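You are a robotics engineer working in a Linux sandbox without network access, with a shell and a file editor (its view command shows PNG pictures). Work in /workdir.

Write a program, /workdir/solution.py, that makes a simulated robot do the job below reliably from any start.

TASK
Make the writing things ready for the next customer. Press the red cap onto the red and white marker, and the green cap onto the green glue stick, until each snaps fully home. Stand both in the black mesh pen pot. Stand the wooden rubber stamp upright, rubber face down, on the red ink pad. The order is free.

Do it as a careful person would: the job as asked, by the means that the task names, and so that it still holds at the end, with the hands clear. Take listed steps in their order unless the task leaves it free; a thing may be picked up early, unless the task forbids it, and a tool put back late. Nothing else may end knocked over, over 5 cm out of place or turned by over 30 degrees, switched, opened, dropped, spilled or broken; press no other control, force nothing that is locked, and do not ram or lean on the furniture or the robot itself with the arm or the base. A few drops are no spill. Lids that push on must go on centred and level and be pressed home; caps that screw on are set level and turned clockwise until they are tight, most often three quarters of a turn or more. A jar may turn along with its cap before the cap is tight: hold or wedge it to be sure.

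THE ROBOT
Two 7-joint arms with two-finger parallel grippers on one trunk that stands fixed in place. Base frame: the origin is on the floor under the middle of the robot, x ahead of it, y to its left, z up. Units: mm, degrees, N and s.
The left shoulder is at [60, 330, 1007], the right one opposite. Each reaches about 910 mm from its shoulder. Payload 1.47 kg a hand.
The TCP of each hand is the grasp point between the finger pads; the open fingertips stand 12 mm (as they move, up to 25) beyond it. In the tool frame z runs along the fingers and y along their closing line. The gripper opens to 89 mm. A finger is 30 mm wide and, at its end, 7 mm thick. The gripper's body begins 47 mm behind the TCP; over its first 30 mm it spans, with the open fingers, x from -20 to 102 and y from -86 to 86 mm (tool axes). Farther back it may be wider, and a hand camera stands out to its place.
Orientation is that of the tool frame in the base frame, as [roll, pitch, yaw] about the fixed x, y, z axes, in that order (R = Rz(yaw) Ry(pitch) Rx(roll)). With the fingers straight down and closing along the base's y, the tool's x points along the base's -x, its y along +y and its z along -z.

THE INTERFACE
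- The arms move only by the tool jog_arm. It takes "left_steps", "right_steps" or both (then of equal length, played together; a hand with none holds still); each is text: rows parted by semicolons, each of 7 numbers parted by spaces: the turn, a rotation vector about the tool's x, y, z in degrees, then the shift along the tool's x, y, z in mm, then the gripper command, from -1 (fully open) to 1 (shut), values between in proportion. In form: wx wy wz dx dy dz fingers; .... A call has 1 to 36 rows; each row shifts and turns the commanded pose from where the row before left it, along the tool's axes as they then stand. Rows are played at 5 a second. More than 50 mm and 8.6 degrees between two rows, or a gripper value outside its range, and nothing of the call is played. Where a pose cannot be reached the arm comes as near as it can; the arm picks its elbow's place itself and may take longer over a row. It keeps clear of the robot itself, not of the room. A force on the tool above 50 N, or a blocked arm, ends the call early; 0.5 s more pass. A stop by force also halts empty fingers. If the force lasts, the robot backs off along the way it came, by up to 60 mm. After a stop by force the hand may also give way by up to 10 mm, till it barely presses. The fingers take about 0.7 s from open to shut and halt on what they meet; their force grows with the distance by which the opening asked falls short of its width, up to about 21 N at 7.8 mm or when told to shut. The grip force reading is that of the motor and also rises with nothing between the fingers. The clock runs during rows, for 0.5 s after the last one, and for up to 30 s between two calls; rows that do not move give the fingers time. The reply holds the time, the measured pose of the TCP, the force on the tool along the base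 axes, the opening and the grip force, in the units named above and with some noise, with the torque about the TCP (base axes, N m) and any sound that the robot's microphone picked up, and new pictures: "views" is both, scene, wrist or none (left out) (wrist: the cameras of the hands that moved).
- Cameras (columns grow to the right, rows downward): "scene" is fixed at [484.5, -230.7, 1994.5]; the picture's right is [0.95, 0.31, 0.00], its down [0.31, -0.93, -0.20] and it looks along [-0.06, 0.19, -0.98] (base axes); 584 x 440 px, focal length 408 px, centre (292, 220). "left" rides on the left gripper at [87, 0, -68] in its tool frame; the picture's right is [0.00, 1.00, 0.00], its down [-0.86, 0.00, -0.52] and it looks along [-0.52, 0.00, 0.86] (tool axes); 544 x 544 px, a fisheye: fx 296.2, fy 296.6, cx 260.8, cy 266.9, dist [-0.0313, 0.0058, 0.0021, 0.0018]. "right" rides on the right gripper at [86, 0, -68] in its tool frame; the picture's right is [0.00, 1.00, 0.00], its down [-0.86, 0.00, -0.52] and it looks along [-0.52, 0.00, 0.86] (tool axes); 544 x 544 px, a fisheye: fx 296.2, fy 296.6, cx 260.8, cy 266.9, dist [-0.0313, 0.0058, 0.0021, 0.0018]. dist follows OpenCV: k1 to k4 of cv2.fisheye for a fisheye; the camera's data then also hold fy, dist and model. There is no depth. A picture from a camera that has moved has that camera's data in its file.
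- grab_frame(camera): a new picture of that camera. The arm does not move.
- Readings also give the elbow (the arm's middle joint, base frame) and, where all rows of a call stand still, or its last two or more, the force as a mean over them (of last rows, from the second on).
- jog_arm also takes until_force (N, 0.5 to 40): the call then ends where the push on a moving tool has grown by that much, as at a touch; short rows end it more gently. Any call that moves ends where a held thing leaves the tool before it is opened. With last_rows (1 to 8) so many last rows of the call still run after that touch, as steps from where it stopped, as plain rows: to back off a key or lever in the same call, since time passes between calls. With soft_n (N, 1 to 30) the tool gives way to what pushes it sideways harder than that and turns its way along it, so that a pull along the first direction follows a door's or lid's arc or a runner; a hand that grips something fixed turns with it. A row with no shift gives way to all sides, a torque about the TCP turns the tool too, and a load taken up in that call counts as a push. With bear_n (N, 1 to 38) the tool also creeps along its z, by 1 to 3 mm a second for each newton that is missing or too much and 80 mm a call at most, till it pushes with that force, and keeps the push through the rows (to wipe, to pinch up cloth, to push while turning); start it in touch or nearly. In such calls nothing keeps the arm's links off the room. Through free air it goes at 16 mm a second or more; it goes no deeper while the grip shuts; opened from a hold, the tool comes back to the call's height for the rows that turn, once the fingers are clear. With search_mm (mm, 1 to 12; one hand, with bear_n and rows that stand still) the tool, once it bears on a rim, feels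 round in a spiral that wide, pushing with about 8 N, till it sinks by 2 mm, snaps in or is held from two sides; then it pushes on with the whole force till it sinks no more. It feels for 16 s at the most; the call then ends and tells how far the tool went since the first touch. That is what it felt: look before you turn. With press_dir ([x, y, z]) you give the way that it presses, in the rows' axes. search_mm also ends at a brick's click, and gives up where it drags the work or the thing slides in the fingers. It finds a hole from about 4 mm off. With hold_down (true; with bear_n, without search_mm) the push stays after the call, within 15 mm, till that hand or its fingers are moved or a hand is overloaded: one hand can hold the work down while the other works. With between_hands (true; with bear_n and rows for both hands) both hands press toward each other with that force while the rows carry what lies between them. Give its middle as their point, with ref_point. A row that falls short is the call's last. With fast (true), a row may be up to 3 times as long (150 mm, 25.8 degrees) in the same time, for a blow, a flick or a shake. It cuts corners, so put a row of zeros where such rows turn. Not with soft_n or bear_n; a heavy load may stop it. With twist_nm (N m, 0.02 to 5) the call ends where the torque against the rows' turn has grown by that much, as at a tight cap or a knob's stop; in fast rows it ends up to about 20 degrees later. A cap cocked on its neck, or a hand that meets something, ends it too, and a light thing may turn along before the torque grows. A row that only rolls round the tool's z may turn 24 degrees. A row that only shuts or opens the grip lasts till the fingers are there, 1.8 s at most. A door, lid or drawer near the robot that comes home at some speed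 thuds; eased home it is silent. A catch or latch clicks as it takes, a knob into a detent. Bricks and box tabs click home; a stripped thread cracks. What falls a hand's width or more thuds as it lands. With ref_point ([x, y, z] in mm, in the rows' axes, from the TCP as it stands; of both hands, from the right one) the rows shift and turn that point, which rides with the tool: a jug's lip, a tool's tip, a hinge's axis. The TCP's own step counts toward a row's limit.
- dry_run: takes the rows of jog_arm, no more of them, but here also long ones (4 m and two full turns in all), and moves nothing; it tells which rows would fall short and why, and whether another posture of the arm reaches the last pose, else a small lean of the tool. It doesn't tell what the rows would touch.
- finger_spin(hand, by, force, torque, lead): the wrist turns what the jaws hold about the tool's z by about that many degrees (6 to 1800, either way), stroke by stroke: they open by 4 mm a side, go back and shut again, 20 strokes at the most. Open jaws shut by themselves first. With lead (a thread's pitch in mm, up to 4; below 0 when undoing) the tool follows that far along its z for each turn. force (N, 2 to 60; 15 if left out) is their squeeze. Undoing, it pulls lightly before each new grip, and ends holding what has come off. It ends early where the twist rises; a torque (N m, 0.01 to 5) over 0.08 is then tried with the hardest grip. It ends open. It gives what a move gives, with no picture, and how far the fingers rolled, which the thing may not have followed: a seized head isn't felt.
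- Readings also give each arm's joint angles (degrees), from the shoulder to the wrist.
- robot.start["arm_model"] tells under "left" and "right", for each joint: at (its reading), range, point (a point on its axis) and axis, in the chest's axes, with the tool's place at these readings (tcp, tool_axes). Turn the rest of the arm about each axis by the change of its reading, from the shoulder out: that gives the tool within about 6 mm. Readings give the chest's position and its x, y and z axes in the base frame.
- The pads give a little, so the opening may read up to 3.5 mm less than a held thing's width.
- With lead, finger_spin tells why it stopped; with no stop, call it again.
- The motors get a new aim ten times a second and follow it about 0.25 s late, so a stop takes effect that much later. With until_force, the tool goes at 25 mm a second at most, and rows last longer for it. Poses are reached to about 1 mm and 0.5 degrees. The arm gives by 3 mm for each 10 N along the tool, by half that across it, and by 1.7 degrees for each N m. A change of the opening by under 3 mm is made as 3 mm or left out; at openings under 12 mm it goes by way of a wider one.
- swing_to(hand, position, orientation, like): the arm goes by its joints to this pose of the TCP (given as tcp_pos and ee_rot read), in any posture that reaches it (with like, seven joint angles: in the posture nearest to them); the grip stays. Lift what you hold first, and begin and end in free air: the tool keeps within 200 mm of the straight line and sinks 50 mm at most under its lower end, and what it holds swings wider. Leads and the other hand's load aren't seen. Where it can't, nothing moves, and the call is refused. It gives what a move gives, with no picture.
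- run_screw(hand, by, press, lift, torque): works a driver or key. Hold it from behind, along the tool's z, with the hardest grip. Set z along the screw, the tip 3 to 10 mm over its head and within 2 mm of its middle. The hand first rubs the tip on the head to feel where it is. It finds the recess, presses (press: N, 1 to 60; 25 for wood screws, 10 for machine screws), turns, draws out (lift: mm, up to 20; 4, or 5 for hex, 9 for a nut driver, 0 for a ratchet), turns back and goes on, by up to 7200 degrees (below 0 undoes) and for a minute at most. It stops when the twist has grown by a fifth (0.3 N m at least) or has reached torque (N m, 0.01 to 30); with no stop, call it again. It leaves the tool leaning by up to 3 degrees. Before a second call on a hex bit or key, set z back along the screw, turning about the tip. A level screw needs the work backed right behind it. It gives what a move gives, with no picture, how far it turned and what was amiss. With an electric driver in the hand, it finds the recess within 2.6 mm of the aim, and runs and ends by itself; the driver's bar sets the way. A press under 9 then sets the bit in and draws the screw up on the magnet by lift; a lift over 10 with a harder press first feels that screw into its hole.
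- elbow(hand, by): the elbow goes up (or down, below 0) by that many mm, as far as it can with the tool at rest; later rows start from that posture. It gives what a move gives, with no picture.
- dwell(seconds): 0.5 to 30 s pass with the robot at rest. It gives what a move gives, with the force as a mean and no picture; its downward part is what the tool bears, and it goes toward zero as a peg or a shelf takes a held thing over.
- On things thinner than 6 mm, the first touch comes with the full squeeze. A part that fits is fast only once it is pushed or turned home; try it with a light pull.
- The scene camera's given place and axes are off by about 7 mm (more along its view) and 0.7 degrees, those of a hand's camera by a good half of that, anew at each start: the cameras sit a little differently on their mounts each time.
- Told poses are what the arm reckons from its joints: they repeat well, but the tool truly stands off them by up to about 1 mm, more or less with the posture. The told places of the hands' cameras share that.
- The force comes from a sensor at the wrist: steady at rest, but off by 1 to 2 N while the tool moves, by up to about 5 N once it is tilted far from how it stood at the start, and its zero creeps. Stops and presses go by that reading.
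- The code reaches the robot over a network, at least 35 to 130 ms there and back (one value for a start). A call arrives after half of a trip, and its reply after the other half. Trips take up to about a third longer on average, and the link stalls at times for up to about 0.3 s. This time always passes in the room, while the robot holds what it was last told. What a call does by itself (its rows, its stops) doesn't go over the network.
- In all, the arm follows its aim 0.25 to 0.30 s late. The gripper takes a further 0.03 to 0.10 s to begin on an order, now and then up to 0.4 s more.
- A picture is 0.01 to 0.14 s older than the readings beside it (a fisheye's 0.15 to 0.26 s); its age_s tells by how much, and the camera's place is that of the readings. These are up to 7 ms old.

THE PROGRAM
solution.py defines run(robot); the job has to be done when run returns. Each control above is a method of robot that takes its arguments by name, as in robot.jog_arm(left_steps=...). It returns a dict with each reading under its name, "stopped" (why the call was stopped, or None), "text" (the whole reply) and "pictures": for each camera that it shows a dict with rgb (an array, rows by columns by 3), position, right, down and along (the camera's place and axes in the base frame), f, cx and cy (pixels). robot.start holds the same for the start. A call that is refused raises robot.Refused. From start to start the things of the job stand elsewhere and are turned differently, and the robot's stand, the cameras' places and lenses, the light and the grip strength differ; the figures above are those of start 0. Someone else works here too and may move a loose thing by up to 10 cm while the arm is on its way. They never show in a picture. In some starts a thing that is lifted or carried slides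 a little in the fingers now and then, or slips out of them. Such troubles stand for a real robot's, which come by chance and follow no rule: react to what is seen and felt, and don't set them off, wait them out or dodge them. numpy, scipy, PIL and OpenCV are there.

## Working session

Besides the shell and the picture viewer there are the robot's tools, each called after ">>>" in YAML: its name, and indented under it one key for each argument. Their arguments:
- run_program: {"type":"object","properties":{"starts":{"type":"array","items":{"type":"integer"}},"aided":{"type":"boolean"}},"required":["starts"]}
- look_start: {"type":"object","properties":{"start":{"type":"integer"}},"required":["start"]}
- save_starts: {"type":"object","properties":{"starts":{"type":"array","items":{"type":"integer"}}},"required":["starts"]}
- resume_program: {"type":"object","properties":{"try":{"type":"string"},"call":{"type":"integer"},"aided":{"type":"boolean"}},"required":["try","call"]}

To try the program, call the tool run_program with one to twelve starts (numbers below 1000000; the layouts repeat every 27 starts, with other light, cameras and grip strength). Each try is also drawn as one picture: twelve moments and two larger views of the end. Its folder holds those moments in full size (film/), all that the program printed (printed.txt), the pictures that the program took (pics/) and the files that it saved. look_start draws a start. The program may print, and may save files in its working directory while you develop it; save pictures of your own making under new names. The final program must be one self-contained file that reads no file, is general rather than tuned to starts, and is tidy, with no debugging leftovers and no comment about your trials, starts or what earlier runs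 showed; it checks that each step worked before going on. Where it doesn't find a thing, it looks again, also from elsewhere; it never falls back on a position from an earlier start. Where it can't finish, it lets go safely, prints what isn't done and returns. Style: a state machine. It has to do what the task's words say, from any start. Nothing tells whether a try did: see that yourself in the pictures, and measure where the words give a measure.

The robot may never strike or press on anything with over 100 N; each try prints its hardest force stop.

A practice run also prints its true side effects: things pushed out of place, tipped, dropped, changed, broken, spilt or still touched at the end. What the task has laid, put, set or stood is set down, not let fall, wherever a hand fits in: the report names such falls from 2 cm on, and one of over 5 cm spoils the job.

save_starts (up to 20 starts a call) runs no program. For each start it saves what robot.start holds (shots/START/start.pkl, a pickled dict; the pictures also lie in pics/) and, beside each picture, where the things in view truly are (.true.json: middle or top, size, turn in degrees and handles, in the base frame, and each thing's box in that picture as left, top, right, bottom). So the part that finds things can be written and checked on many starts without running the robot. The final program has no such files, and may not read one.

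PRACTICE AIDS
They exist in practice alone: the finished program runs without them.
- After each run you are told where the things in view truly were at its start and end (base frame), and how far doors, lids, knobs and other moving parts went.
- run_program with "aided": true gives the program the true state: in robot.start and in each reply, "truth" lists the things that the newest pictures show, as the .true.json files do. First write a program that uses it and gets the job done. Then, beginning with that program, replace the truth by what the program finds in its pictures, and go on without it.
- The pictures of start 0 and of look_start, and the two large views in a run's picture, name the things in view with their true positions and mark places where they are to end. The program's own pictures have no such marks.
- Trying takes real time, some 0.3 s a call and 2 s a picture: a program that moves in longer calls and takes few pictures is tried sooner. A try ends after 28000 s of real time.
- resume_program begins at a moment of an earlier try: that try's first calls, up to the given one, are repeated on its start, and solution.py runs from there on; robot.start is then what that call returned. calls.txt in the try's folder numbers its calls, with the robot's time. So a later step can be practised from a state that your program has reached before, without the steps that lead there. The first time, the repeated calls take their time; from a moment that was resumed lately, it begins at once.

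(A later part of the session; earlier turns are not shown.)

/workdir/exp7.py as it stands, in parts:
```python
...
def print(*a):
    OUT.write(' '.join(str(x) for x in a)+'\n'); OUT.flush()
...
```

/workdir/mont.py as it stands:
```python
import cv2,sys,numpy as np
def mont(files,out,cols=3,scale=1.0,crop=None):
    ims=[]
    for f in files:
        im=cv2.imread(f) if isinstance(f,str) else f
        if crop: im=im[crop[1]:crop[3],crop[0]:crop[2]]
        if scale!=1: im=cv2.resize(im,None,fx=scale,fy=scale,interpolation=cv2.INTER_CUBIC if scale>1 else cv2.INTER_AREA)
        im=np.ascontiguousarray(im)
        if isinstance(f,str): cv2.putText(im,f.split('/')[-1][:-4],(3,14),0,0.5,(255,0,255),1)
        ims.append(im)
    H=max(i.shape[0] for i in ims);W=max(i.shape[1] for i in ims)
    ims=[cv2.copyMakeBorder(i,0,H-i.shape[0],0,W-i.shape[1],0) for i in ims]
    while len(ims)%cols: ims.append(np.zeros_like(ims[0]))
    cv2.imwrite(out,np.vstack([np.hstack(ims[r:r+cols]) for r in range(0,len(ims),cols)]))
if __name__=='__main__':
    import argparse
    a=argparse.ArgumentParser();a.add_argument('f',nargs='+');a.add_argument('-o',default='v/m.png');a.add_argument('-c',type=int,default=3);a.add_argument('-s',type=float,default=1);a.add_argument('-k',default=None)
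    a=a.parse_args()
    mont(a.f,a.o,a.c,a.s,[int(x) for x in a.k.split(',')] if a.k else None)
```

>>> run_program:
  starts: [0,2,3,4,5,7,8,9,10,11,14,15]
  aided: true

```text
start 0: the program ran to its end; ended at 317 s after 196 calls; force stops 0; side effects: none; picture: runs/012_start0/film.png
truly, at the start (base frame, mm): marker middle [437.0, 100.0, 919.0], turned -90.0 degrees; pen pot middle [534.0, -28.0, 959.0], turned 27.0 degrees; glue stick middle [392.0, -68.0, 954.0], turned -23.0 degrees; rubber stamp middle [779.0, -328.0, 949.0], turned 176.0 degrees; ink pad middle [572.0, -282.0, 917.0], turned 165.0 degrees; marker cap middle [420.0, 200.0, 932.0], turned -90.0 degrees; glue stick cap middle [430.0, -250.0, 925.0], turned -90.0 degrees
truly, at the end (base frame, mm): 
truly, parts that move: ink pad lid turns from 0 (shut) to 150 (open) degrees: 150 at the start, 150 to 150 on the way, 150 at the end; bell plunger slides from 0 (shut) to 4 (open) mm: -0 at the start, -0 to -0 on the way, -0 at the end; toy car front wheels turns from 0 (shut) to 360 (open) degrees: -0 at the start, -0 to -0 on the way, -0 at the end; candy scale tare button slides from 0 (shut) to 2 (open) mm: -0 at the start, -0 to -0 on the way, -0 at the end

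start 2: the program ran to its end; ended at 310 s after 217 calls; force stops 0; side effects: none; picture: runs/012_start2/film.png
truly, at the start (base frame, mm): marker middle [698.0, 222.0, 919.0], turned -135.0 degrees; pen pot middle [588.0, 78.0, 959.0], turned -177.0 degrees; glue stick middle [475.0, -106.0, 954.0], turned -167.0 degrees; rubber stamp middle [793.0, -409.0, 949.0], turned 139.0 degrees; ink pad middle [710.0, -62.0, 917.0], turned -11.0 degrees; bell plunger middle [495.0, -297.0, 966.0], slid to -0.0 (shut 0.0, open 4.0); glue stick cap middle [445.0, -21.0, 925.0], turned -135.0 degrees; desk bell middle [495.0, -297.0, 933.0], turned -135.0 degrees; receipt card middle [633.0, -152.0, 910.0], turned -139.0 degrees; tumbler middle [580.0, -396.0, 956.0], turned -135.0 degrees
truly, at the end (base frame, mm): marker middle [592.0, 176.0, 919.0], turned 114.0 degrees; pen pot middle [588.0, 78.0, 959.0], turned -177.0 degrees; glue stick middle [581.0, 81.0, 958.0], turned -146.0 degrees; rubber stamp middle [710.0, -62.0, 963.0], turned 167.0 degrees; ink pad middle [710.0, -62.0, 917.0], turned -11.0 degrees; bell plunger middle [495.0, -297.0, 966.0], slid to -0.0 (shut 0.0, open 4.0); tumbler middle [580.0, -396.0, 956.0], turned -135.0 degrees; desk bell middle [495.0, -297.0, 933.0], turned -135.0 degrees; sponge middle [693.0, -467.0, 926.0]
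truly, parts that move: bell plunger slides from 0 (shut) to 4 (open) mm: -0 at the start, -0 to -0 on the way, -0 at the end; ink pad lid turns from 0 (shut) to 150 (open) degrees: 150 at the start, 150 to 150 on the way, 150 at the end; spray bottle trigger turns from 0 (shut) to 20 (open) degrees: -0 at the start, -0 to -0 on the way, -0 at the end; top right unit drawer slides from 0 (shut) to 475 (open) mm: 0 at the start, 0 to 0 on the way, 0 at the end; second right unit drawer slides from 0 (shut) to 475 (open) mm: 0 at the start, 0 to 0 on the way, 0 at the end

start 3: the program ran to its end; ended at 298 s after 196 calls; force stops 0; side effects: none; picture: runs/012_start3/film.png
truly, at the start (base frame, mm): marker middle [437.0, 150.0, 919.0], turned -90.0 degrees; pen pot middle [525.0, -227.0, 959.0], turned 111.0 degrees; glue stick middle [532.0, -113.0, 954.0], turned -160.0 degrees; rubber stamp middle [550.0, -49.0, 949.0], turned 149.0 degrees; ink pad middle [578.0, 41.0, 917.0], turned -5.0 degrees; marker cap middle [420.0, 250.0, 932.0], turned -90.0 degrees; glue stick cap middle [430.0, -200.0, 925.0], turned -90.0 degrees; ink pad lid middle [585.0, 113.0, 936.0], turned to 150.0 degrees (shut 0.0, open 150.0); scribbled gift card middle [645.0, 180.0, 910.0], turned -102.0 degrees; gift card middle [640.0, 310.0, 910.0], turned -88.0 degrees
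truly, at the end (base frame, mm): marker middle [546.0, -226.0, 977.0], turned -173.0 degrees; pen pot middle [525.0, -227.0, 959.0], turned 111.0 degrees; glue stick middle [515.0, -228.0, 958.0], turned -174.0 degrees; rubber stamp middle [578.0, 41.0, 963.0], turned 170.0 degrees; ink pad middle [578.0, 41.0, 917.0], turned -5.0 degrees; marker cap middle [546.0, -226.0, 1027.0], turned -143.0 degrees; glue stick cap middle [515.0, -228.0, 996.0], turned -84.0 degrees; box lid middle [675.0, 460.0, 1005.0], turned -86.0 degrees; bell plunger middle [660.0, -360.0, 966.0], slid to -0.0 (shut 0.0, open 4.0); gift box middle [675.0, 460.0, 958.0], turned -86.0 degrees; desk bell middle [660.0, -360.0, 933.0], turned -90.0 degrees; gift card middle [640.0, 310.0, 910.0], turned -88.0 degrees
truly, parts that move: ink pad lid turns from 0 (shut) to 150 (open) degrees: 150 at the start, 150 to 150 on the way, 150 at the end; bell plunger slides from 0 (shut) to 4 (open) mm: -0 at the start, -0 to -0 on the way, -0 at the end; candy scale tare button slides from 0 (shut) to 2 (open) mm: -0 at the start, -0 to -0 on the way, -0 at the end; toy car front wheels turns from 0 (shut) to 360 (open) degrees: -0 at the start, -0 to -0 on the way, -0 at the end; spray bottle trigger turns from 0 (shut) to 20 (open) degrees: -0 at the start, -0 to -0 on the way, -0 at the end

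start 4: the program ran to its end; ended at 288 s after 192 calls; force stops 0; side effects: none; picture: runs/012_start4/film.png
truly, at the start (base frame, mm): marker middle [437.0, 150.0, 919.0], turned -90.0 degrees; pen pot middle [389.0, 17.0, 959.0], turned 150.0 degrees; glue stick middle [427.0, -281.0, 954.0], turned -106.0 degrees; rubber stamp middle [917.0, -190.0, 949.0], turned 37.0 degrees; ink pad middle [571.0, -20.0, 917.0], turned -81.0 degrees; glue stick cap middle [430.0, -200.0, 925.0], turned -90.0 degrees; marker cap middle [420.0, 250.0, 932.0], turned -90.0 degrees; ink pad lid middle [642.0, -9.0, 936.0], turned to 150.0 degrees (shut 0.0, open 150.0)
truly, at the end (base frame, mm): marker middle [401.0, 33.0, 977.0], turned -152.0 degrees; pen pot middle [389.0, 17.0, 959.0], turned 151.0 degrees; glue stick middle [384.0, 11.0, 958.0], turned -67.0 degrees; rubber stamp middle [571.0, -21.0, 963.0], turned 104.0 degrees; ink pad middle [571.0, -20.0, 917.0], turned -82.0 degrees; box lid middle [675.0, 460.0, 1005.0], turned -86.0 degrees; bell plunger middle [660.0, -360.0, 966.0], slid to -0.0 (shut 0.0, open 4.0); gift box middle [675.0, 460.0, 958.0], turned -86.0 degrees; desk bell middle [660.0, -360.0, 933.0], turned -90.0 degrees; gift card middle [640.0, 310.0, 910.0], turned -88.0 degrees
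truly, parts that move: ink pad lid turns from 0 (shut) to 150 (open) degrees: 150 at the start, 150 to 150 on the way, 150 at the end; bell plunger slides from 0 (shut) to 4 (open) mm: -0 at the start, -0 to -0 on the way, -0 at the end; candy scale tare button slides from 0 (shut) to 2 (open) mm: -0 at the start, -0 to -0 on the way, -0 at the end; toy car front wheels turns from 0 (shut) to 360 (open) degrees: -0 at the start, -0 to -0 on the way, -0 at the end; spray bottle trigger turns from 0 (shut) to 20 (open) degrees: -0 at the start, -0 to -0 on the way, -0 at the end

start 5: the program ran to its end; ended at 299 s after 207 calls; force stops 0; side effects: none; picture: runs/012_start5/film.png
truly, at the start (base frame, mm): marker middle [437.0, 200.0, 919.0], turned -90.0 degrees; pen pot middle [546.0, 81.0, 959.0], turned -138.0 degrees; glue stick middle [477.0, -224.0, 954.0], turned -138.0 degrees; rubber stamp middle [870.0, -194.0, 949.0], turned -155.0 degrees; ink pad middle [565.0, -189.0, 917.0], turned 3.0 degrees; glue stick cap middle [430.0, -150.0, 925.0], turned -90.0 degrees; ink pad lid middle [561.0, -117.0, 936.0], turned to 150.0 degrees (shut 0.0, open 150.0); marker cap middle [420.0, 300.0, 932.0], turned -90.0 degrees
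truly, at the end (base frame, mm): marker middle [437.0, 186.0, 973.0], turned -129.0 degrees; pen pot middle [545.0, 80.0, 959.0], turned -138.0 degrees; glue stick middle [537.0, 84.0, 958.0], turned -113.0 degrees; rubber stamp middle [565.0, -190.0, 963.0], turned -164.0 degrees; ink pad middle [565.0, -189.0, 917.0], turned 3.0 degrees; box lid middle [675.0, 510.0, 1005.0], turned -86.0 degrees; bell plunger middle [660.0, -310.0, 966.0], slid to -0.0 (shut 0.0, open 4.0); gift box middle [675.0, 510.0, 958.0], turned -86.0 degrees; gift card middle [640.0, 360.0, 910.0], turned -88.0 degrees; desk bell middle [660.0, -310.0, 933.0], turned -90.0 degrees; glue stick cap middle [537.0, 84.0, 996.0], turned -75.0 degrees
truly, parts that move: ink pad lid turns from 0 (shut) to 150 (open) degrees: 150 at the start, 150 to 150 on the way, 150 at the end; bell plunger slides from 0 (shut) to 4 (open) mm: -0 at the start, -0 to -0 on the way, -0 at the end; candy scale tare button slides from 0 (shut) to 2 (open) mm: -0 at the start, -0 to -0 on the way, -0 at the end; top right unit drawer slides from 0 (shut) to 475 (open) mm: 0 at the start, 0 to 0 on the way, 0 at the end

start 7: the program ran to its end; ended at 354 s after 238 calls; force stops 0; side effects: none; picture: runs/012_start7/film.png
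truly, at the start (base frame, mm): marker middle [698.0, 222.0, 919.0], turned -135.0 degrees; pen pot middle [525.0, -93.0, 959.0], turned 136.0 degrees; glue stick middle [702.0, 46.0, 954.0], turned -153.0 degrees; rubber stamp middle [723.0, -262.0, 949.0], turned 90.0 degrees; ink pad middle [645.0, -27.0, 917.0], turned -85.0 degrees; glue stick cap middle [445.0, -21.0, 925.0], turned -135.0 degrees; bell plunger middle [495.0, -297.0, 966.0], slid to -0.0 (shut 0.0, open 4.0); desk bell middle [495.0, -297.0, 933.0], turned -135.0 degrees
truly, at the end (base frame, mm): marker middle [582.0, 179.0, 919.0], turned -66.0 degrees; pen pot middle [524.0, -96.0, 959.0], turned 133.0 degrees; glue stick middle [519.0, -91.0, 958.0], turned -174.0 degrees; rubber stamp middle [646.0, -27.0, 963.0], turned 96.0 degrees; ink pad middle [645.0, -27.0, 917.0], turned -85.0 degrees; bell plunger middle [495.0, -297.0, 966.0], slid to -0.0 (shut 0.0, open 4.0); tumbler middle [580.0, -396.0, 956.0], turned -135.0 degrees; desk bell middle [495.0, -297.0, 933.0], turned -135.0 degrees; sponge middle [693.0, -467.0, 926.0]; glue stick cap middle [519.0, -91.0, 996.0], turned -96.0 degrees
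truly, parts that move: bell plunger slides from 0 (shut) to 4 (open) mm: -0 at the start, -0 to -0 on the way, -0 at the end; ink pad lid turns from 0 (shut) to 150 (open) degrees: 150 at the start, 150 to 150 on the way, 150 at the end; spray bottle trigger turns from 0 (shut) to 20 (open) degrees: -0 at the start, -0 to -0 on the way, -0 at the end; top right unit drawer slides from 0 (shut) to 475 (open) mm: 0 at the start, 0 to 0 on the way, 0 at the end; second right unit drawer slides from 0 (shut) to 475 (open) mm: 0 at the start, 0 to 0 on the way, 0 at the end

start 8: the program ran to its end; ended at 291 s after 200 calls; force stops 0; side effects: none; picture: runs/012_start8/film.png
truly, at the start (base frame, mm): marker middle [437.0, 200.0, 919.0], turned -90.0 degrees; pen pot middle [401.0, -65.0, 959.0], turned 118.0 degrees; glue stick middle [554.0, -32.0, 954.0], turned 2.0 degrees; rubber stamp middle [777.0, 33.0, 949.0], turned -116.0 degrees; ink pad middle [670.0, -20.0, 917.0], turned -8.0 degrees; glue stick cap middle [430.0, -150.0, 925.0], turned -90.0 degrees; marker cap middle [420.0, 300.0, 932.0], turned -90.0 degrees; receipt card middle [655.0, -110.0, 910.0], turned -94.0 degrees; bell plunger middle [660.0, -310.0, 966.0], slid to -0.0 (shut 0.0, open 4.0)
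truly, at the end (base frame, mm): marker middle [414.0, -81.0, 977.0], turned 171.0 degrees; pen pot middle [401.0, -65.0, 959.0], turned 118.0 degrees; glue stick middle [395.0, -58.0, 958.0], turned -11.0 degrees; rubber stamp middle [671.0, -20.0, 963.0], turned -168.0 degrees; ink pad middle [670.0, -20.0, 917.0], turned -8.0 degrees; box lid middle [675.0, 510.0, 1005.0], turned -86.0 degrees; bell plunger middle [660.0, -310.0, 966.0], slid to -0.0 (shut 0.0, open 4.0); marker cap middle [414.0, -81.0, 1027.0], turned -127.0 degrees; gift box middle [675.0, 510.0, 958.0], turned -86.0 degrees; gift card middle [640.0, 360.0, 910.0], turned -88.0 degrees; desk bell middle [660.0, -310.0, 933.0], turned -90.0 degrees; glue stick cap middle [395.0, -58.0, 996.0], turned -145.0 degrees
truly, parts that move: bell plunger slides from 0 (shut) to 4 (open) mm: -0 at the start, -0 to -0 on the way, -0 at the end; ink pad lid turns from 0 (shut) to 150 (open) degrees: 150 at the start, 150 to 150 on the way, 150 at the end; candy scale tare button slides from 0 (shut) to 2 (open) mm: -0 at the start, -0 to -0 on the way, -0 at the end; top right unit drawer slides from 0 (shut) to 475 (open) mm: 0 at the start, 0 to 0 on the way, 0 at the end

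start 9: the program ran to its end; ended at 333 s after 220 calls; force stops 0; side effects: none; picture: runs/012_start9/film.png
truly, at the start (base frame, mm): marker middle [698.0, 151.0, 919.0], turned -135.0 degrees; pen pot middle [583.0, 62.0, 959.0], turned -50.0 degrees; glue stick middle [535.0, -190.0, 954.0], turned 64.0 degrees; rubber stamp middle [795.0, -392.0, 949.0], turned -154.0 degrees; ink pad middle [730.0, -71.0, 917.0], turned 13.0 degrees; glue stick cap middle [445.0, -92.0, 925.0], turned -135.0 degrees; bell plunger middle [495.0, -368.0, 966.0], slid to -0.0 (shut 0.0, open 4.0)
truly, at the end (base frame, mm): marker middle [580.0, 136.0, 919.0], turned -72.0 degrees; pen pot middle [589.0, 66.0, 959.0], turned -43.0 degrees; glue stick middle [582.0, 62.0, 958.0], turned 94.0 degrees; rubber stamp middle [729.0, -70.0, 963.0], turned -158.0 degrees; ink pad middle [730.0, -71.0, 917.0], turned 13.0 degrees; bell plunger middle [495.0, -368.0, 966.0], slid to -0.0 (shut 0.0, open 4.0); desk bell middle [495.0, -368.0, 933.0], turned -135.0 degrees; tumbler middle [580.0, -467.0, 956.0], turned -135.0 degrees; sponge middle [693.0, -537.0, 926.0]
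truly, parts that move: bell plunger slides from 0 (shut) to 4 (open) mm: -0 at the start, -0 to -0 on the way, -0 at the end; ink pad lid turns from 0 (shut) to 150 (open) degrees: 150 at the start, 150 to 150 on the way, 150 at the end; top right unit drawer slides from 0 (shut) to 475 (open) mm: 0 at the start, 0 to 0 on the way, 0 at the end; second right unit drawer slides from 0 (shut) to 475 (open) mm: 0 at the start, 0 to 0 on the way, 0 at the end

start 10: the program ran to its end; ended at 281 s after 189 calls; force stops 0; side effects: none; picture: runs/012_start10/film.png
truly, at the start (base frame, mm): marker middle [487.0, 150.0, 919.0], turned -90.0 degrees; pen pot middle [533.0, -36.0, 959.0], turned -77.0 degrees; glue stick middle [429.0, 70.0, 954.0], turned 82.0 degrees; rubber stamp middle [781.0, 0.0, 949.0], turned -79.0 degrees; ink pad middle [667.0, 48.0, 917.0], turned 94.0 degrees; marker cap middle [470.0, 250.0, 932.0], turned -90.0 degrees; glue stick cap middle [480.0, -200.0, 925.0], turned -90.0 degrees; ink pad lid middle [595.0, 43.0, 936.0], turned to 150.0 degrees (shut 0.0, open 150.0)
truly, at the end (base frame, mm): marker middle [549.0, -26.0, 977.0], turned 29.0 degrees; pen pot middle [533.0, -36.0, 959.0], turned -77.0 degrees; glue stick middle [525.0, -41.0, 958.0], turned 67.0 degrees; rubber stamp middle [667.0, 48.0, 963.0], turned -95.0 degrees; ink pad middle [667.0, 48.0, 917.0], turned 94.0 degrees; box lid middle [725.0, 460.0, 1005.0], turned -86.0 degrees; bell plunger middle [710.0, -360.0, 966.0], slid to -0.0 (shut 0.0, open 4.0); gift box middle [725.0, 460.0, 958.0], turned -86.0 degrees
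truly, parts that move: ink pad lid turns from 0 (shut) to 150 (open) degrees: 150 at the start, 150 to 150 on the way, 150 at the end; bell plunger slides from 0 (shut) to 4 (open) mm: -0 at the start, -0 to -0 on the way, -0 at the end; candy scale tare button slides from 0 (shut) to 2 (open) mm: -0 at the start, -0 to -0 on the way, -0 at the end; top right unit drawer slides from 0 (shut) to 475 (open) mm: 0 at the start, 0 to 0 on the way, 0 at the end

start 11: the program crashed; ended at 154 s after 106 calls; force stops 0; side effects: none; picture: runs/012_start11/film.png
truly, at the start (base frame, mm): marker middle [437.0, 100.0, 919.0], turned -90.0 degrees; pen pot middle [379.0, 16.0, 959.0], turned -18.0 degrees; glue stick middle [549.0, -367.0, 954.0], turned -137.0 degrees; rubber stamp middle [798.0, -256.0, 949.0], turned 145.0 degrees; ink pad middle [582.0, -75.0, 917.0], turned 175.0 degrees; marker cap middle [420.0, 200.0, 932.0], turned -90.0 degrees; glue stick cap middle [430.0, -250.0, 925.0], turned -90.0 degrees; scribbled gift card middle [645.0, 130.0, 910.0], turned -102.0 degrees; ink pad lid middle [576.0, -147.0, 936.0], turned to 150.0 degrees (shut 0.0, open 150.0); gift card middle [640.0, 260.0, 910.0], turned -88.0 degrees
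truly, at the end (base frame, mm): marker middle [437.0, 100.0, 919.0], turned -90.0 degrees; pen pot middle [383.0, 13.0, 959.0], turned -14.0 degrees; glue stick middle [378.0, 5.0, 958.0], turned -76.0 degrees; rubber stamp middle [583.0, -75.0, 963.0], turned 164.0 degrees; ink pad middle [582.0, -75.0, 917.0], turned 175.0 degrees; glue stick cap middle [378.0, 5.0, 996.0], turned -47.0 degrees; marker cap middle [420.0, 200.0, 932.0], turned -90.0 degrees; scribbled gift card middle [645.0, 130.0, 910.0], turned -102.0 degrees; ink pad lid middle [576.0, -147.0, 936.0], turned to 150.0 degrees (shut 0.0, open 150.0); gift card middle [640.0, 260.0, 910.0], turned -88.0 degrees; wrapped gift middle [765.0, 80.0, 940.0], turned -98.0 degrees; bell plunger middle [660.0, -410.0, 966.0], slid to -0.0 (shut 0.0, open 4.0); desk bell middle [660.0, -410.0, 933.0], turned -90.0 degrees; box lid middle [675.0, 410.0, 1005.0], turned -86.0 degrees; packing tape strip middle [775.0, 240.0, 911.0], turned -90.0 degrees; gift box middle [675.0, 410.0, 958.0], turned -86.0 degrees
truly, parts that move: ink pad lid turns from 0 (shut) to 150 (open) degrees: 150 at the start, 150 to 150 on the way, 150 at the end; bell plunger slides from 0 (shut) to 4 (open) mm: -0 at the start, -0 to -0 on the way, -0 at the end; toy car front wheels turns from 0 (shut) to 360 (open) degrees: -0 at the start, -0 to -0 on the way, -0 at the end; candy scale tare button slides from 0 (shut) to 2 (open) mm: -0 at the start, -0 to -0 on the way, -0 at the end
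Traceback (most recent call last):
  File "solution.py", line 493, in run
    print('STEP',arms[0].reply['time_s'],arms[1].reply['time_s']); f(); break
                                                                   ~^^
  File "solution.py", line 490, in <lambda>
    lambda:stand(S,arms),lambda:cap(S,arms,'marker',45,127,91.3,30,42),lambda:pot(S,arms,'marker',135,16,42,1)):
           ~~~~~^^^^^^^^
  File "solution.py", line 463, in stand
    pick(S,arm,'marker',p,42)
    ~~~~^^^^^^^^^^^^^^^^^^^^^
  File "solution.py", line 400, in pick
    go(S,arm,p.raised(50))
    ~~^^^^^^^^^^^^^^^^^^^^
  File "solution.py", line 369, in go
    arm.move(*room(S,without).route(arm,arm.pose,goal,sp))
    ~~~~~~~~^^^^^^^^^^^^^^^^^^^^^^^^^^^^^^^^^^^^^^^^^^^^^^
  File "solution.py", line 259, in move
    raise Retry(f"the {self.side} arm fell short")
<run_path>.Retry: the left arm fell short

During handling of the above exception, another exception occurred:

Traceback (most recent call last):
  File "solution.py", line 500, in run
    if 'moved' not in str(e): survey(S,arms,'trouble'); break
                          ^
UnboundLocalError: cannot access local variable 'e' where it is not associated with a value

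start 14: the program ran to its end; ended at 282 s after 194 calls; force stops 0; side effects: none; picture: runs/012_start14/film.png
truly, at the start (base frame, mm): marker middle [387.0, 150.0, 919.0], turned -90.0 degrees; pen pot middle [410.0, -72.0, 959.0], turned 66.0 degrees; glue stick middle [519.0, -334.0, 954.0], turned -28.0 degrees; rubber stamp middle [720.0, -168.0, 949.0], turned 37.0 degrees; ink pad middle [600.0, -21.0, 917.0], turned 26.0 degrees; marker cap middle [370.0, 250.0, 932.0], turned -90.0 degrees; glue stick cap middle [380.0, -200.0, 925.0], turned -90.0 degrees; ink pad lid middle [569.0, 44.0, 936.0], turned to 150.0 degrees (shut 0.0, open 150.0)
truly, at the end (base frame, mm): marker middle [431.0, 9.0, 977.0], turned -151.0 degrees; pen pot middle [417.0, -5.0, 959.0], turned 66.0 degrees; glue stick middle [411.0, -11.0, 958.0], turned 15.0 degrees; rubber stamp middle [601.0, -21.0, 963.0], turned 24.0 degrees; ink pad middle [600.0, -21.0, 917.0], turned 26.0 degrees; box lid middle [625.0, 460.0, 1005.0], turned -86.0 degrees; bell plunger middle [610.0, -360.0, 966.0], slid to -0.0 (shut 0.0, open 4.0); gift box middle [625.0, 460.0, 958.0], turned -86.0 degrees; desk bell middle [610.0, -360.0, 933.0], turned -90.0 degrees; gift card middle [590.0, 310.0, 910.0], turned -88.0 degrees
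truly, parts that move: ink pad lid turns from 0 (shut) to 150 (open) degrees: 150 at the start, 150 to 150 on the way, 150 at the end; bell plunger slides from 0 (shut) to 4 (open) mm: -0 at the start, -0 to -0 on the way, -0 at the end; candy scale tare button slides from 0 (shut) to 2 (open) mm: -0 at the start, -0 to -0 on the way, -0 at the end; toy car front wheels turns from 0 (shut) to 360 (open) degrees: -0 at the start, -0 to -0 on the way, -0 at the end; top right unit drawer slides from 0 (shut) to 475 (open) mm: 0 at the start, 0 to 0 on the way, 0 at the end; spray bottle trigger turns from 0 (shut) to 20 (open) degrees: -0 at the start, -0 to -0 on the way, -0 at the end

start 15: the program ran to its end; ended at 289 s after 192 calls; force stops 0; side effects: none; picture: runs/012_start15/film.png
truly, at the start (base frame, mm): marker middle [437.0, 100.0, 919.0], turned -90.0 degrees; pen pot middle [546.0, 12.0, 959.0], turned -47.0 degrees; glue stick middle [452.0, -343.0, 954.0], turned 144.0 degrees; rubber stamp middle [688.0, -28.0, 949.0], turned 178.0 degrees; ink pad middle [656.0, -117.0, 917.0], turned 166.0 degrees; marker cap middle [420.0, 200.0, 932.0], turned -90.0 degrees; glue stick cap middle [430.0, -250.0, 925.0], turned -90.0 degrees; scribbled gift card middle [645.0, 130.0, 910.0], turned -102.0 degrees; gift card middle [640.0, 260.0, 910.0], turned -88.0 degrees; ink pad lid middle [639.0, -187.0, 936.0], turned to 150.0 degrees (shut 0.0, open 150.0)
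truly, at the end (base frame, mm): marker middle [564.0, 22.0, 977.0], turned 93.0 degrees; pen pot middle [546.0, 12.0, 959.0], turned -47.0 degrees; glue stick middle [538.0, 7.0, 958.0], turned -179.0 degrees; rubber stamp middle [656.0, -116.0, 963.0], turned 171.0 degrees; ink pad middle [656.0, -117.0, 917.0], turned 166.0 degrees; box lid middle [675.0, 410.0, 1005.0], turned -86.0 degrees; bell plunger middle [660.0, -410.0, 966.0], slid to -0.0 (shut 0.0, open 4.0); gift box middle [675.0, 410.0, 958.0], turned -86.0 degrees; desk bell middle [660.0, -410.0, 933.0], turned -90.0 degrees; gift card middle [640.0, 260.0, 910.0], turned -88.0 degrees
truly, parts that move: ink pad lid turns from 0 (shut) to 150 (open) degrees: 150 at the start, 150 to 150 on the way, 150 at the end; bell plunger slides from 0 (shut) to 4 (open) mm: -0 at the start, -0 to -0 on the way, -0 at the end; toy car front wheels turns from 0 (shut) to 360 (open) degrees: -0 at the start, -0 to -0 on the way, -0 at the end; candy scale tare button slides from 0 (shut) to 2 (open) mm: -0 at the start, -0 to -0 on the way, -0 at the end
```

```bash
cd /workdir; for s in 0 2 3 4 5 7 8 9 10 11 14 15; do echo "== $s"; grep -v -E '^END|choose|width|STEP' runs/012_start$s/out.txt | cut -c1-200; done
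```

```text
== 0
  touch True -0.16254549171128474
   STOP stopped in row 11 (right hand): the held thing left the tool; the commanded pose is now the measured one
   SLID ('glue stick cap',) [ 0.5  0.  19.1] [-67.1 114.9 130.5] tilt 163 w 0.0 t 87.7 [ 391.   -67.5 1059.8] [409.0, -200.0, 930.0]
RETRY Retry('the right arm stopped: stopped in row 11 (right hand): the held thing left the tool; the commanded pose is now the measured one')
   SLID ('glue stick cap', 'glue stick') [111.7  72.1  83.9] [112.3  72.1 108.9] tilt 163 w 14.3 t 138.5 [ 392.1  -67.4 1038.6] [409.0, -200.0, 930.0]
   SLID ('glue stick cap', 'glue stick') [112.3  72.1 108.9] [ 13.3 213.5 198. ] tilt 163 w 13.6 t 141.5 [ 527.2  -21.7 1128. ] [409.0, -200.0, 930.0]
   SLID ('glue stick cap', 'glue stick') [ 13.3 213.5 198. ] [ 13.7 213.2 183.2] tilt 163 w 13.6 t 143.6 [ 526.7  -21.7 1113.2] [409.0, -200.0, 930.0]
   SLID ('glue stick cap', 'glue stick') [ 13.7 213.2 183.2] [ 13.6 213.1  90.3] tilt 163 w 13.6 t 148.3 [ 526.6  -22.  1020.7] [409.0, -200.0, 930.0]
  touch True 1.7000000000000455 [910.0, 999.0]
   SLID ('marker',) [-10.2   0.5  17.9] [-27.4   0.5  35.1] tilt 90 w 17.7 t 163.4 [431.6 100.5 963.2] [437.0, 100.0, 919.0]
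  stand Pose(at=array([455. , 100. , 978.7]), azimuth=29.78581414406125, tilt=-45.0)
   SLID ('marker',) [-27.4   0.5  35.1] [-88.5   0.9  95.3] tilt 90 w 17.7 t 165.5 [ 432.2  101.1 1049. ] [437.0, 100.0, 919.0]
   SLID ('marker',) [-88.5   0.9  95.3] [101.3  -8.4 123.9] tilt 90 w 17.7 t 169.4 [ 455.3  101.3 1078.2] [437.0, 100.0, 919.0]
   SLID ('marker',) [101.3  -8.4 123.9] [40.5 -8.7 63.6] tilt 90 w 17.7 t 171.3 [455.5 100.8 992.6] [437.0, 100.0, 919.0]
   SLID ('marker',) [40.5 -8.7 63.6] [30.5 -8.8 53.4] tilt 90 w 17.7 t 173.4 [455.5 100.6 978.3] [437.0, 100.0, 919.0]
  touch True -0.40000000000009095 90
   SLID ('marker cap',) [ 0.2  0.  19.6] [ 0.2  0.6 44.9] tilt 0 w 17.7 t 203.9 [420.  200.7 976.9] [420.0, 200.0, 932.0]
   SLID ('marker cap',) [ 0.2  0.6 44.9] [-65.8 -76.5 169.4] tilt 0 w 17.7 t 206.3 [ 436.9  100.5 1101.4] [420.0, 200.0, 932.0]
   SLID ('marker cap',) [-65.8 -76.5 169.4] [-133.1 -153.6  158.1] tilt 0 w 17.7 t 209.1 [ 453.9    0.6 1091.4] [420.0, 200.0, 932.0]
   SLID ('marker cap',) [-133.1 -153.6  158.1] [-133.4 -154.3  259.9] tilt 0 w 17.7 t 218.9 [ 453.8    0.5 1193.2] [420.0, 200.0, 932.0]
  touch False 0.0
   HEARD thud
  wiggle [0.0, 0.0] 0 90
  pressed [-0.8  0.8 42.9] -4.7000000000000455 [910.0, 955.0]
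   SLID ('marker cap', 'marker') [ 64.3 -79.  108.4] [ 64.9 -79.7 133.3] tilt 0 w 5.6 t 274.2 [ 437.1   99.3 1065.8] [420.0, 200.0, 932.0]
   SLID ('marker cap', 'marker') [ 64.9 -79.7 133.3] [   9.  -261.   222.9] tilt 0 w 5.6 t 277.4 [ 553.6  -23.4 1155.9] [420.0, 200.0, 932.0]
   SLID ('marker cap', 'marker') [   9.  -261.   222.9] [   8.8 -259.6  207.4] tilt 0 w 5.6 t 279.5 [ 553.   -22.2 1140.3] [420.0, 200.0, 932.0]
   SLID ('marker cap', 'marker') [   8.8 -259.6  207.4] [   8.7 -260.5  111.6] tilt 0 w 5.6 t 284.4 [ 553.3  -23.5 1044.6] [420.0, 200.0, 932.0]
  touch True -3.400000000000091 [909.0, 929.0]
   MOVED marker [437.0, 100.0, 919.0] [548.0, -28.0, 977.0] -157.0 0 t 299.4 [690.2, 220.9, 1190.5] [400.1, -429.8, 1251.2]
   MOVED glue stick [392.0, -68.0, 954.0] [525.0, -22.0, 958.0] -9.0 0 t 299.4 [690.2, 220.9, 1190.5] [400.1, -429.8, 1251.2]
== 2
  touch True 0.437454508288738
  touch False 78.0
  wiggle [67.0, 67.0] 0 0
   HEARD snap
  pressed [-1.4  1.5 12.7] -1.2999999999999545 [976.0, 1007.0]
  touch True -3.0 [914.0, 1003.0]
  stand Pose(at=array([680. , 225. , 978.7]), azimuth=80.39831388865446, tilt=-45.0)
RETRY Retry('the left arm fell short')
   MOVED marker [674.0, 219.0, 1049.0] [589.0, 185.0, 919.0] -68.0 90 t 155.5 [687.1, 223.1, 1064.7] [399.8, -430.2, 1248.9]
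  touch False 101.0
   MOVED marker [589.0, 185.0, 919.0] [592.0, 176.0, 919.0] 114.0 90 t 212.1 [587.6, 186.0, 1052.5] [399.6, -430.6, 1249.2]
   HEARD thud
   HEARD thud
  wiggle [101.0, 101.0, 101.0, 101.0] 0 90
RETRY Retry('stuck')
   SLID ('marker cap', 'marker') [-3.7 -7.8  5.9] [-9.1 -8.3 30.6] tilt 0 w 0.0 t 269.2 [ 590.   176.5 1065.9] [590.0, 185.0, 1034.0]
   SLID ('marker cap', 'marker') [-9.1 -8.3 30.6] [-86.1 -96.5 106.3] tilt 0 w 0.0 t 271.9 [ 604.2   71.5 1156.3] [590.0, 185.0, 1034.0]
   SLID ('marker cap', 'marker') [-86.1 -96.5 106.3] [-83.5 -96.1  91. ] tilt 0 w 0.0 t 273.7 [ 604.8   71.7 1140.9] [590.0, 185.0, 1034.0]
   SLID ('marker cap', 'marker') [-83.5 -96.1  91. ] [-60.8 -96.7 -16.7] tilt 0 w 0.0 t 278.7 [ 605.1   70.6 1030.7] [590.0, 185.0, 1034.0]
  touch False -17.03777120880568 [907.0, 932.0]
== 3
  touch True -0.20000000000004547
  touch False 77.0
  wiggle [67.0, 67.0] 0 0
   HEARD snap
  pressed [-0.4  0.8 13.7] -1.5 [976.0, 1007.0]
   SLID ('glue stick cap', 'glue stick') [-0.   0.4 20. ] [ 0.1  0.1 32.4] tilt 0 w 24.3 t 136.8 [ 531.8 -113.  1037.4] [532.0, -113.0, 1005.0]
  touch True 8.700000000000045 [914.0, 1003.0]
  stand Pose(at=array([455. , 150. , 978.7]), azimuth=35.499254370778175, tilt=-45.0)
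  touch True 1.5 0
  touch False 101.0
  wiggle [99.0, 99.0, 91.0] 0 0
   HEARD snap
  pressed [-1.5  0.  24. ] -1.599999999999909 [1000.0, 1046.0]
  touch True -4.7000000000000455 [914.0, 1041.0]
== 4
   SLID ('rubber stamp',) [-19.5   2.   23.7] [-18.2   0.   23.1] tilt 0 w 30.8 t 54.3 [ 568.6  -29.6 1036.7] [571.0, -20.0, 1009.0]
  touch True -0.5590311707984483
  touch False 78.0
  wiggle [67.0, 67.0] 0 0
   HEARD snap
  pressed [-2.4 -0.5 16.3] -1.400000000000091 [976.0, 1008.0]
  touch True -2.6000000000000227 [914.0, 1003.0]
  stand Pose(at=array([505. , 150. , 978.7]), azimuth=37.98801040898428, tilt=-45.0)
  touch True -2.5 0
  touch False 102.0
  wiggle [99.0, 99.0, 91.0] 0 0
   HEARD snap
  pressed [-1.9  0.4 21.1] -1.7000000000000455 [1000.0, 1045.0]
  touch True -2.7999999999999545 [914.0, 1041.0]
== 5
  touch True 1.8704327236936251
  touch False 78.0
  wiggle [67.0, 67.0] 0 0
   HEARD snap
  pressed [-4.4 -1.4 22. ] -1.6000000000001364 [976.0, 1008.0]
  touch True -3.6377712088057024 [914.0, 1003.0]
  stand Pose(at=array([455. , 200. , 978.7]), azimuth=41.79024496353398, tilt=-45.0)
   SLID ('marker',) [-9.8 -0.1 19.6] [-11.1   0.5  18.4] tilt 0 w 17.6 t 163.3 [453.4 199.1 979.1] [438.0, 185.0, 974.0]
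  touch True 0.39999999999997726 0
  touch False 101.0
  wiggle [100.0, 99.0, 99.0, 99.0] 5 0
RETRY Retry('stuck')
   SLID ('marker cap', 'marker') [3.6 0.4 9.2] [3.7 0.3 6.6] tilt 5 w 17.3 t 261.6 [ 560.8   70.  1156.6] [564.0, 68.0, 1150.0]
   SLID ('marker cap', 'marker') [3.7 0.3 6.6] [4.8 0.5 5. ] tilt 6 w 17.3 t 263.4 [ 561.    70.7 1141. ] [565.0, 68.0, 1136.0]
  touch True -14.700000000000045 [910.0, 1037.0]
   MOVED marker cap [565.0, 68.0, 1029.0] [561.0, 69.0, 936.0] -108.0 0 t 270.1 [561.3, 69.9, 1033.4] [400.6, -430.9, 1249.8]
   HEARD thud
== 7
  touch True -0.2377712088057251
  touch False 77.0
  wiggle [67.0, 67.0] 0 0
   HEARD snap
  pressed [-0.3  0.1 22.9] -1.7999999999999545 [976.0, 1007.0]
RETRY Retry('the left arm fell short')
  touch True -3.6377712088057024 [914.0, 1003.0]
  stand Pose(at=array([680. , 225. , 978.7]), azimuth=80.38933238244766, tilt=-45.0)
RETRY Retry('the left arm fell short')
   MOVED marker [674.0, 220.0, 1047.0] [582.0, 179.0, 919.0] -66.0 90 t 205.6 [684.2, 224.0, 1063.6] [399.5, -429.4, 1249.4]
   HEARD thud
  touch False 102.0
  wiggle [0.0, 0.0] 90 90
  pressed [-0.1 -0.2  0.2] -35.19999999999982 [910.0, 928.0]
   SLID ('marker cap', 'marker') [ 23.8  51.9 130.6] [ 18.6  51.9 154.9] tilt 90 w 0.0 t 310.5 [ 579.3  179.7 1066.6] [614.0, 116.0, 919.0]
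   SLID ('marker cap', 'marker') [ 18.6  51.9 154.9] [-138.7 -217.6  212.7] tilt 90 w 0.0 t 314.2 [ 535.  -106.8 1155.5] [614.0, 116.0, 919.0]
   SLID ('marker cap', 'marker') [-138.7 -217.6  212.7] [-136.1 -217.1  198. ] tilt 90 w 0.0 t 316.1 [ 535.5 -106.5 1140.8] [614.0, 116.0, 919.0]
   SLID ('marker cap', 'marker') [-136.1 -217.1  198. ] [-114.2 -216.6   90.5] tilt 90 w 0.0 t 321.1 [ 536.9 -106.9 1030.9] [614.0, 116.0, 919.0]
  touch False -16.837771208805634 [909.0, 929.0]
   MOVED glue stick [520.0, -87.0, 958.0] [519.0, -91.0, 958.0] -174.0 0 t 322.8 [536.9, -107.0, 1031.4] [399.3, -429.5, 1248.8]
   MOVED glue stick cap [520.0, -87.0, 996.0] [519.0, -91.0, 996.0] -96.0 0 t 322.8 [536.9, -107.0, 1031.4] [399.3, -429.5, 1248.8]
== 8
  touch True 0.9917960675006725
  touch False 77.0
  wiggle [67.0, 67.0] 0 0
   HEARD snap
  pressed [-2.1 -1.3 26.3] -1.5 [975.0, 1008.0]
  touch True -3.2999999999999545 [914.0, 1003.0]
  stand Pose(at=array([455. , 175. , 978.7]), azimuth=8.574706201912615, tilt=-45.0)
  touch True -1.1000000000000227 0
  touch False 102.0
  wiggle [99.0, 99.0, 99.0, 91.0] 0 0
   HEARD snap
  pressed [-1.2  0.7 16.3] -1.800000000000182 [1000.0, 1045.0]
  touch True -3.0 [914.0, 1041.0]
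== 9
  touch True -0.2625454917111938
  touch False 78.0
  wiggle [67.0, 67.0] 0 0
   HEARD snap
  pressed [-4.  -1.7 22.6] -1.400000000000091 [976.0, 1008.0]
  touch True -2.737771208805725 [914.0, 1003.0]
  stand Pose(at=array([680. , 175. , 978.7]), azimuth=105.96593061492567, tilt=-45.0)
RETRY Retry('the left arm fell short')
   MOVED marker [675.0, 158.0, 1046.0] [585.0, 120.0, 919.0] -72.0 90 t 169.8 [685.1, 163.9, 1064.0] [399.8, -429.4, 1249.4]
   HEARD thud
  touch False 101.0
   MOVED marker [585.0, 120.0, 919.0] [580.0, 136.0, 919.0] -72.0 90 t 243.3 [584.1, 123.2, 1052.2] [399.8, -429.5, 1249.6]
   HEARD thud
  wiggle [-4.0, -4.0] 90 90
  pressed [1.1 0.  0.3] -35.700000000000045 [906.0, 931.0]
   SLID ('marker cap', 'marker') [100.5  15.  144.3] [ 95.3  15.3 169.5] tilt 90 w 0.0 t 291.5 [ 576.9  137.  1065. ] [692.0, 78.0, 919.0]
   SLID ('marker cap', 'marker') [ 95.3  15.3 169.5] [ 31.5 -48.  247.1] tilt 90 w 0.0 t 294.1 [ 597.2   73.1 1154.2] [692.0, 78.0, 919.0]
   SLID ('marker cap', 'marker') [ 31.5 -48.  247.1] [ 33.9 -47.4 232.1] tilt 90 w 0.0 t 296.2 [ 598.1   73.1 1139.1] [692.0, 78.0, 919.0]
   SLID ('marker cap', 'marker') [ 33.9 -47.4 232.1] [ 56.3 -47.1 124.3] tilt 90 w 0.0 t 301.3 [ 598.6   73.  1029. ] [692.0, 78.0, 919.0]
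  touch False -18.737771208805725 [907.0, 931.0]
   MOVED pen pot [583.0, 62.0, 959.0] [589.0, 66.0, 959.0] -44.0 0 t 302.7 [598.8, 73.0, 1030.3] [399.8, -429.5, 1249.6]
   MOVED glue stick [576.0, 58.0, 958.0] [578.0, 55.0, 960.0] 93.0 10 t 302.7 [598.8, 73.0, 1030.3] [399.8, -429.5, 1249.6]
   MOVED glue stick cap [576.0, 58.0, 996.0] [574.0, 50.0, 997.0] -116.0 10 t 302.7 [598.8, 73.0, 1030.3] [399.8, -429.5, 1249.6]
   MOVED glue stick [578.0, 55.0, 960.0] [582.0, 62.0, 958.0] 94.0 0 t 304.6 [599.0, 73.2, 1088.9] [399.8, -429.5, 1249.5]
   MOVED glue stick cap [574.0, 50.0, 997.0] [582.0, 62.0, 996.0] -114.0 0 t 304.6 [599.0, 73.2, 1088.9] [399.8, -429.5, 1249.5]
== 10
  touch True 0.1917960675006043
  touch False 78.0
  wiggle [67.0, 67.0] 0 0
   HEARD snap
  pressed [-2.2 -3.7 25.8] -1.2999999999999545 [976.0, 1007.0]
  touch True -3.3999999999999773 [914.0, 1003.0]
  stand Pose(at=array([555. , 200. , 978.7]), azimuth=-134.7122284535192, tilt=-45.0)
  touch True 0.599999999999909 1
  touch False 101.0
  wiggle [91.0, 91.0] 0 0
   HEARD snap
  pressed [-1.7  0.1 18.4] -1.400000000000091 [1000.0, 1045.0]
  touch True -3.737771208805725 [914.0, 1041.0]
== 11
  touch True -0.2625454917111938
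  touch False 77.0
  wiggle [67.0, 67.0] 0 0
   HEARD snap
  pressed [-5.6  0.  29.5] -1.3999999999998636 [976.0, 1008.0]
  touch True -3.0 [914.0, 1003.0]
RETRY Retry('the left arm fell short')
   MOVED pen pot [379.0, 15.0, 959.0] [388.0, 22.0, 966.0] -11.0 12 t 148.4 [433.5, 98.6, 1002.1] [400.0, -429.7, 1250.3]
   MOVED glue stick [374.0, 9.0, 958.0] [388.0, 30.0, 965.0] -71.0 30 t 148.4 [433.5, 98.6, 1002.1] [400.0, -429.7, 1250.3]
   MOVED glue stick cap [374.0, 9.0, 996.0] [395.0, 48.0, 997.0] -43.0 30 t 148.4 [433.5, 98.6, 1002.1] [400.0, -429.7, 1250.3]
   MOVED pen pot [388.0, 22.0, 966.0] [383.0, 13.0, 959.0] -14.0 0 t 150.3 [431.4, 97.0, 1123.9] [400.3, -429.8, 1250.2]
   MOVED glue stick [388.0, 30.0, 965.0] [378.0, 5.0, 958.0] -76.0 0 t 150.3 [431.4, 97.0, 1123.9] [400.3, -429.8, 1250.2]
   MOVED glue stick cap [395.0, 48.0, 997.0] [378.0, 5.0, 996.0] -47.0 0 t 150.3 [431.4, 97.0, 1123.9] [400.3, -429.8, 1250.2]
the left arm fell short
== 14
  touch True -0.037771208805679635
   MOVED pen pot [410.0, -72.0, 959.0] [417.0, -5.0, 959.0] 66.0 0 t 60.8 [399.8, 429.9, 1250.2] [380.1, -200.1, 994.7]
  touch False 78.0
  wiggle [67.0, 67.0] 0 0
   HEARD snap
  pressed [-3.  -0.1 17. ] -1.7000000000000455 [976.0, 1007.0]
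  touch True -3.1000000000000227 [914.0, 1003.0]
  stand Pose(at=array([405. , 150. , 978.7]), azimuth=32.46412553271682, tilt=-45.0)
  touch True 0.7999999999999545 0
  touch False 101.0
  wiggle [99.0, 99.0, 99.0, 91.0] 0 0
   HEARD snap
  pressed [-1.2  0.5 15. ] -1.2999999999999545 [1000.0, 1045.0]
  touch True -2.7999999999999545 [914.0, 1041.0]
== 15
  touch True 0.16222879119425215
  touch False 77.0
  wiggle [67.0, 67.0] 0 0
   HEARD snap
  pressed [-3.8 -0.4 21.4] -1.699999999999818 [976.0, 1007.0]
  touch True -3.7999999999999545 [914.0, 1003.0]
  stand Pose(at=array([530. , 225. , 978.7]), azimuth=-72.5936486877803, tilt=-45.0)
  touch True 0.8999999999999773 0
  touch False 102.0
  wiggle [91.0, 91.0] 0 0
   HEARD snap
  pressed [-2.3  0.6 23.6] -1.900000000000091 [1000.0, 1045.0]
  touch True -3.0377712088056796 [914.0, 1041.0]
```

```bash
cd /workdir
cat > logs.py <<'E'
import pickle,cv2,numpy as np
def load(run):
    L=pickle.load(open(f'runs/{run}/log.pkl','rb'))
    for l in L:
        p=l['pic']
        if 'png' in p: p['rgb']=cv2.imdecode(p.pop('png'),1)
    return L
E
python3 -c "
import logs,cv2,numpy as np
from mont import mont
L=logs.load('012_start0')
print([(i,l['tag'],l['cam'][0]) for i,l in enumerate(L)][:34])
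for i in range(14,28): print(i,L[i]['truth']['glue stick cap'],L[i]['last']['time_s'],L[i]['last']['right_tcp_pos'])
mont([l['pic']['rgb'][:,:,::-1] for l in L[16:28]],'v/m.png',4,0.9)
"; grep END runs/012_start0/out.txt
```

```text
[(0, 'survey', 's'), (1, 'survey', 'l'), (2, 'survey', 'l'), (3, 'survey', 'l'), (4, 'survey', 'r'), (5, 'survey', 'r'), (6, 'survey', 'r'), (7, 'hover rubber stamp', 'r'), (8, 'at rubber stamp', 'r'), (9, 'held rubber stamp', 'r'), (10, 'over pad', 'r'), (11, 'stamp done', 'r'), (12, 'hover glue stick cap', 'r'), (13, 'side glue stick cap', 'r'), (14, 'side glue stick cap', 'r'), (15, 'at glue stick cap', 'r'), (16, 'held glue stick cap', 'r'), (17, 'retry', 'l'), (18, 'retry', 'r'), (19, 'trouble', 's'), (20, 'trouble', 'l'), (21, 'trouble', 'l'), (22, 'trouble', 'l'), (23, 'trouble', 'r'), (24, 'trouble', 'r'), (25, 'trouble', 'r'), (26, 'hover glue stick cap', 'l'), (27, 'at glue stick cap', 'l'), (28, 'held glue stick cap', 'l'), (29, 'over pot glue stick', 'l'), (30, 'in pot glue stick', 'l'), (31, 'hover marker', 'l'), (32, 'at marker', 'l'), (33, 'held marker', 'l')]
14 {'name': 'glue stick cap', 'centre': [430.0, -250.0, 925.0], 'size': [25.0, 25.0, 31.0], 'yaw': -90.0, 'tilt': 0, 'foot_top_z': [910.0, 941.0]} 72.6 [429.1, -249.5, 1034.7]
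15 {'name': 'glue stick cap', 'centre': [430.0, -250.0, 925.0], 'size': [25.0, 25.0, 31.0], 'yaw': -90.0, 'tilt': 0, 'foot_top_z': [910.0, 941.0]} 80.2 [429.5, -249.9, 945.0]
16 {'name': 'glue stick cap', 'centre': [430.0, -250.0, 951.0], 'size': [25.0, 25.0, 31.0], 'yaw': -90.0, 'tilt': 0, 'foot_top_z': [935.0, 966.0]} 84.9 [429.3, -249.9, 970.1]
17 {'name': 'glue stick cap', 'centre': [409.0, -200.0, 930.0], 'size': [25.0, 25.0, 31.0], 'yaw': 76.0, 'tilt': 163, 'foot_top_z': [910.0, 950.0]} 92.0 [390.9, -67.2, 1060.1]
18 {'name': 'glue stick cap', 'centre': [409.0, -200.0, 930.0], 'size': [25.0, 25.0, 31.0], 'yaw': 76.0, 'tilt': 163, 'foot_top_z': [910.0, 950.0]} 96.7 [391.0, -68.1, 1131.1]
19 {'name': 'glue stick cap', 'centre': [409.0, -200.0, 930.0], 'size': [25.0, 25.0, 31.0], 'yaw': 76.0, 'tilt': 163, 'foot_top_z': [910.0, 950.0]} 98.0 [391.0, -68.1, 1131.1]
20 {'name': 'glue stick cap', 'centre': [409.0, -200.0, 930.0], 'size': [25.0, 25.0, 31.0], 'yaw': 76.0, 'tilt': 163, 'foot_top_z': [910.0, 950.0]} 104.9 [400.2, -429.9, 1250.5]
21 {'name': 'glue stick cap', 'centre': [409.0, -200.0, 930.0], 'size': [25.0, 25.0, 31.0], 'yaw': 76.0, 'tilt': 163, 'foot_top_z': [910.0, 950.0]} 108.1 [400.2, -429.8, 1250.4]
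22 {'name': 'glue stick cap', 'centre': [409.0, -200.0, 930.0], 'size': [25.0, 25.0, 31.0], 'yaw': 76.0, 'tilt': 163, 'foot_top_z': [910.0, 950.0]} 111.2 [399.9, -429.9, 1250.3]
23 {'name': 'glue stick cap', 'centre': [409.0, -200.0, 930.0], 'size': [25.0, 25.0, 31.0], 'yaw': 76.0, 'tilt': 163, 'foot_top_z': [910.0, 950.0]} 117.2 [430.2, -30.3, 1200.1]
24 {'name': 'glue stick cap', 'centre': [409.0, -200.0, 930.0], 'size': [25.0, 25.0, 31.0], 'yaw': 76.0, 'tilt': 163, 'foot_top_z': [910.0, 950.0]} 120.4 [690.0, -220.2, 1189.7]
25 {'name': 'glue stick cap', 'centre': [409.0, -200.0, 930.0], 'size': [25.0, 25.0, 31.0], 'yaw': 76.0, 'tilt': 163, 'foot_top_z': [910.0, 950.0]} 123.4 [389.5, -260.0, 1230.1]
26 {'name': 'glue stick cap', 'centre': [409.0, -200.0, 930.0], 'size': [25.0, 25.0, 31.0], 'yaw': 76.0, 'tilt': 163, 'foot_top_z': [910.0, 950.0]} 130.0 [399.7, -429.9, 1250.7]
27 {'name': 'glue stick cap', 'centre': [409.0, -200.0, 930.0], 'size': [25.0, 25.0, 31.0], 'yaw': 76.0, 'tilt': 163, 'foot_top_z': [910.0, 950.0]} 133.8 [399.8, -429.9, 1250.6]
END marker [548.0, -28.0, 977.0] -157.0 0
END glue stick [525.0, -22.0, 958.0] -9.0 0
END marker cap [420.0, 200.0, 932.0] -90.0 0
END glue stick cap [409.0, -200.0, 930.0] 76.0 163
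END pen pot [534.0, -28.0, 959.0] 27.0 0
END rubber stamp [571.0, -280.0, 963.0] -177.0 0
END ink pad [572.0, -282.0, 917.0] 165.0 0
END ink pad lid [553.0, -352.0, 936.0] None None
END tumbler [790.0, -420.0, 956.0] -90.0 0
END desk bell [660.0, -410.0, 933.0] -90.0 0
```

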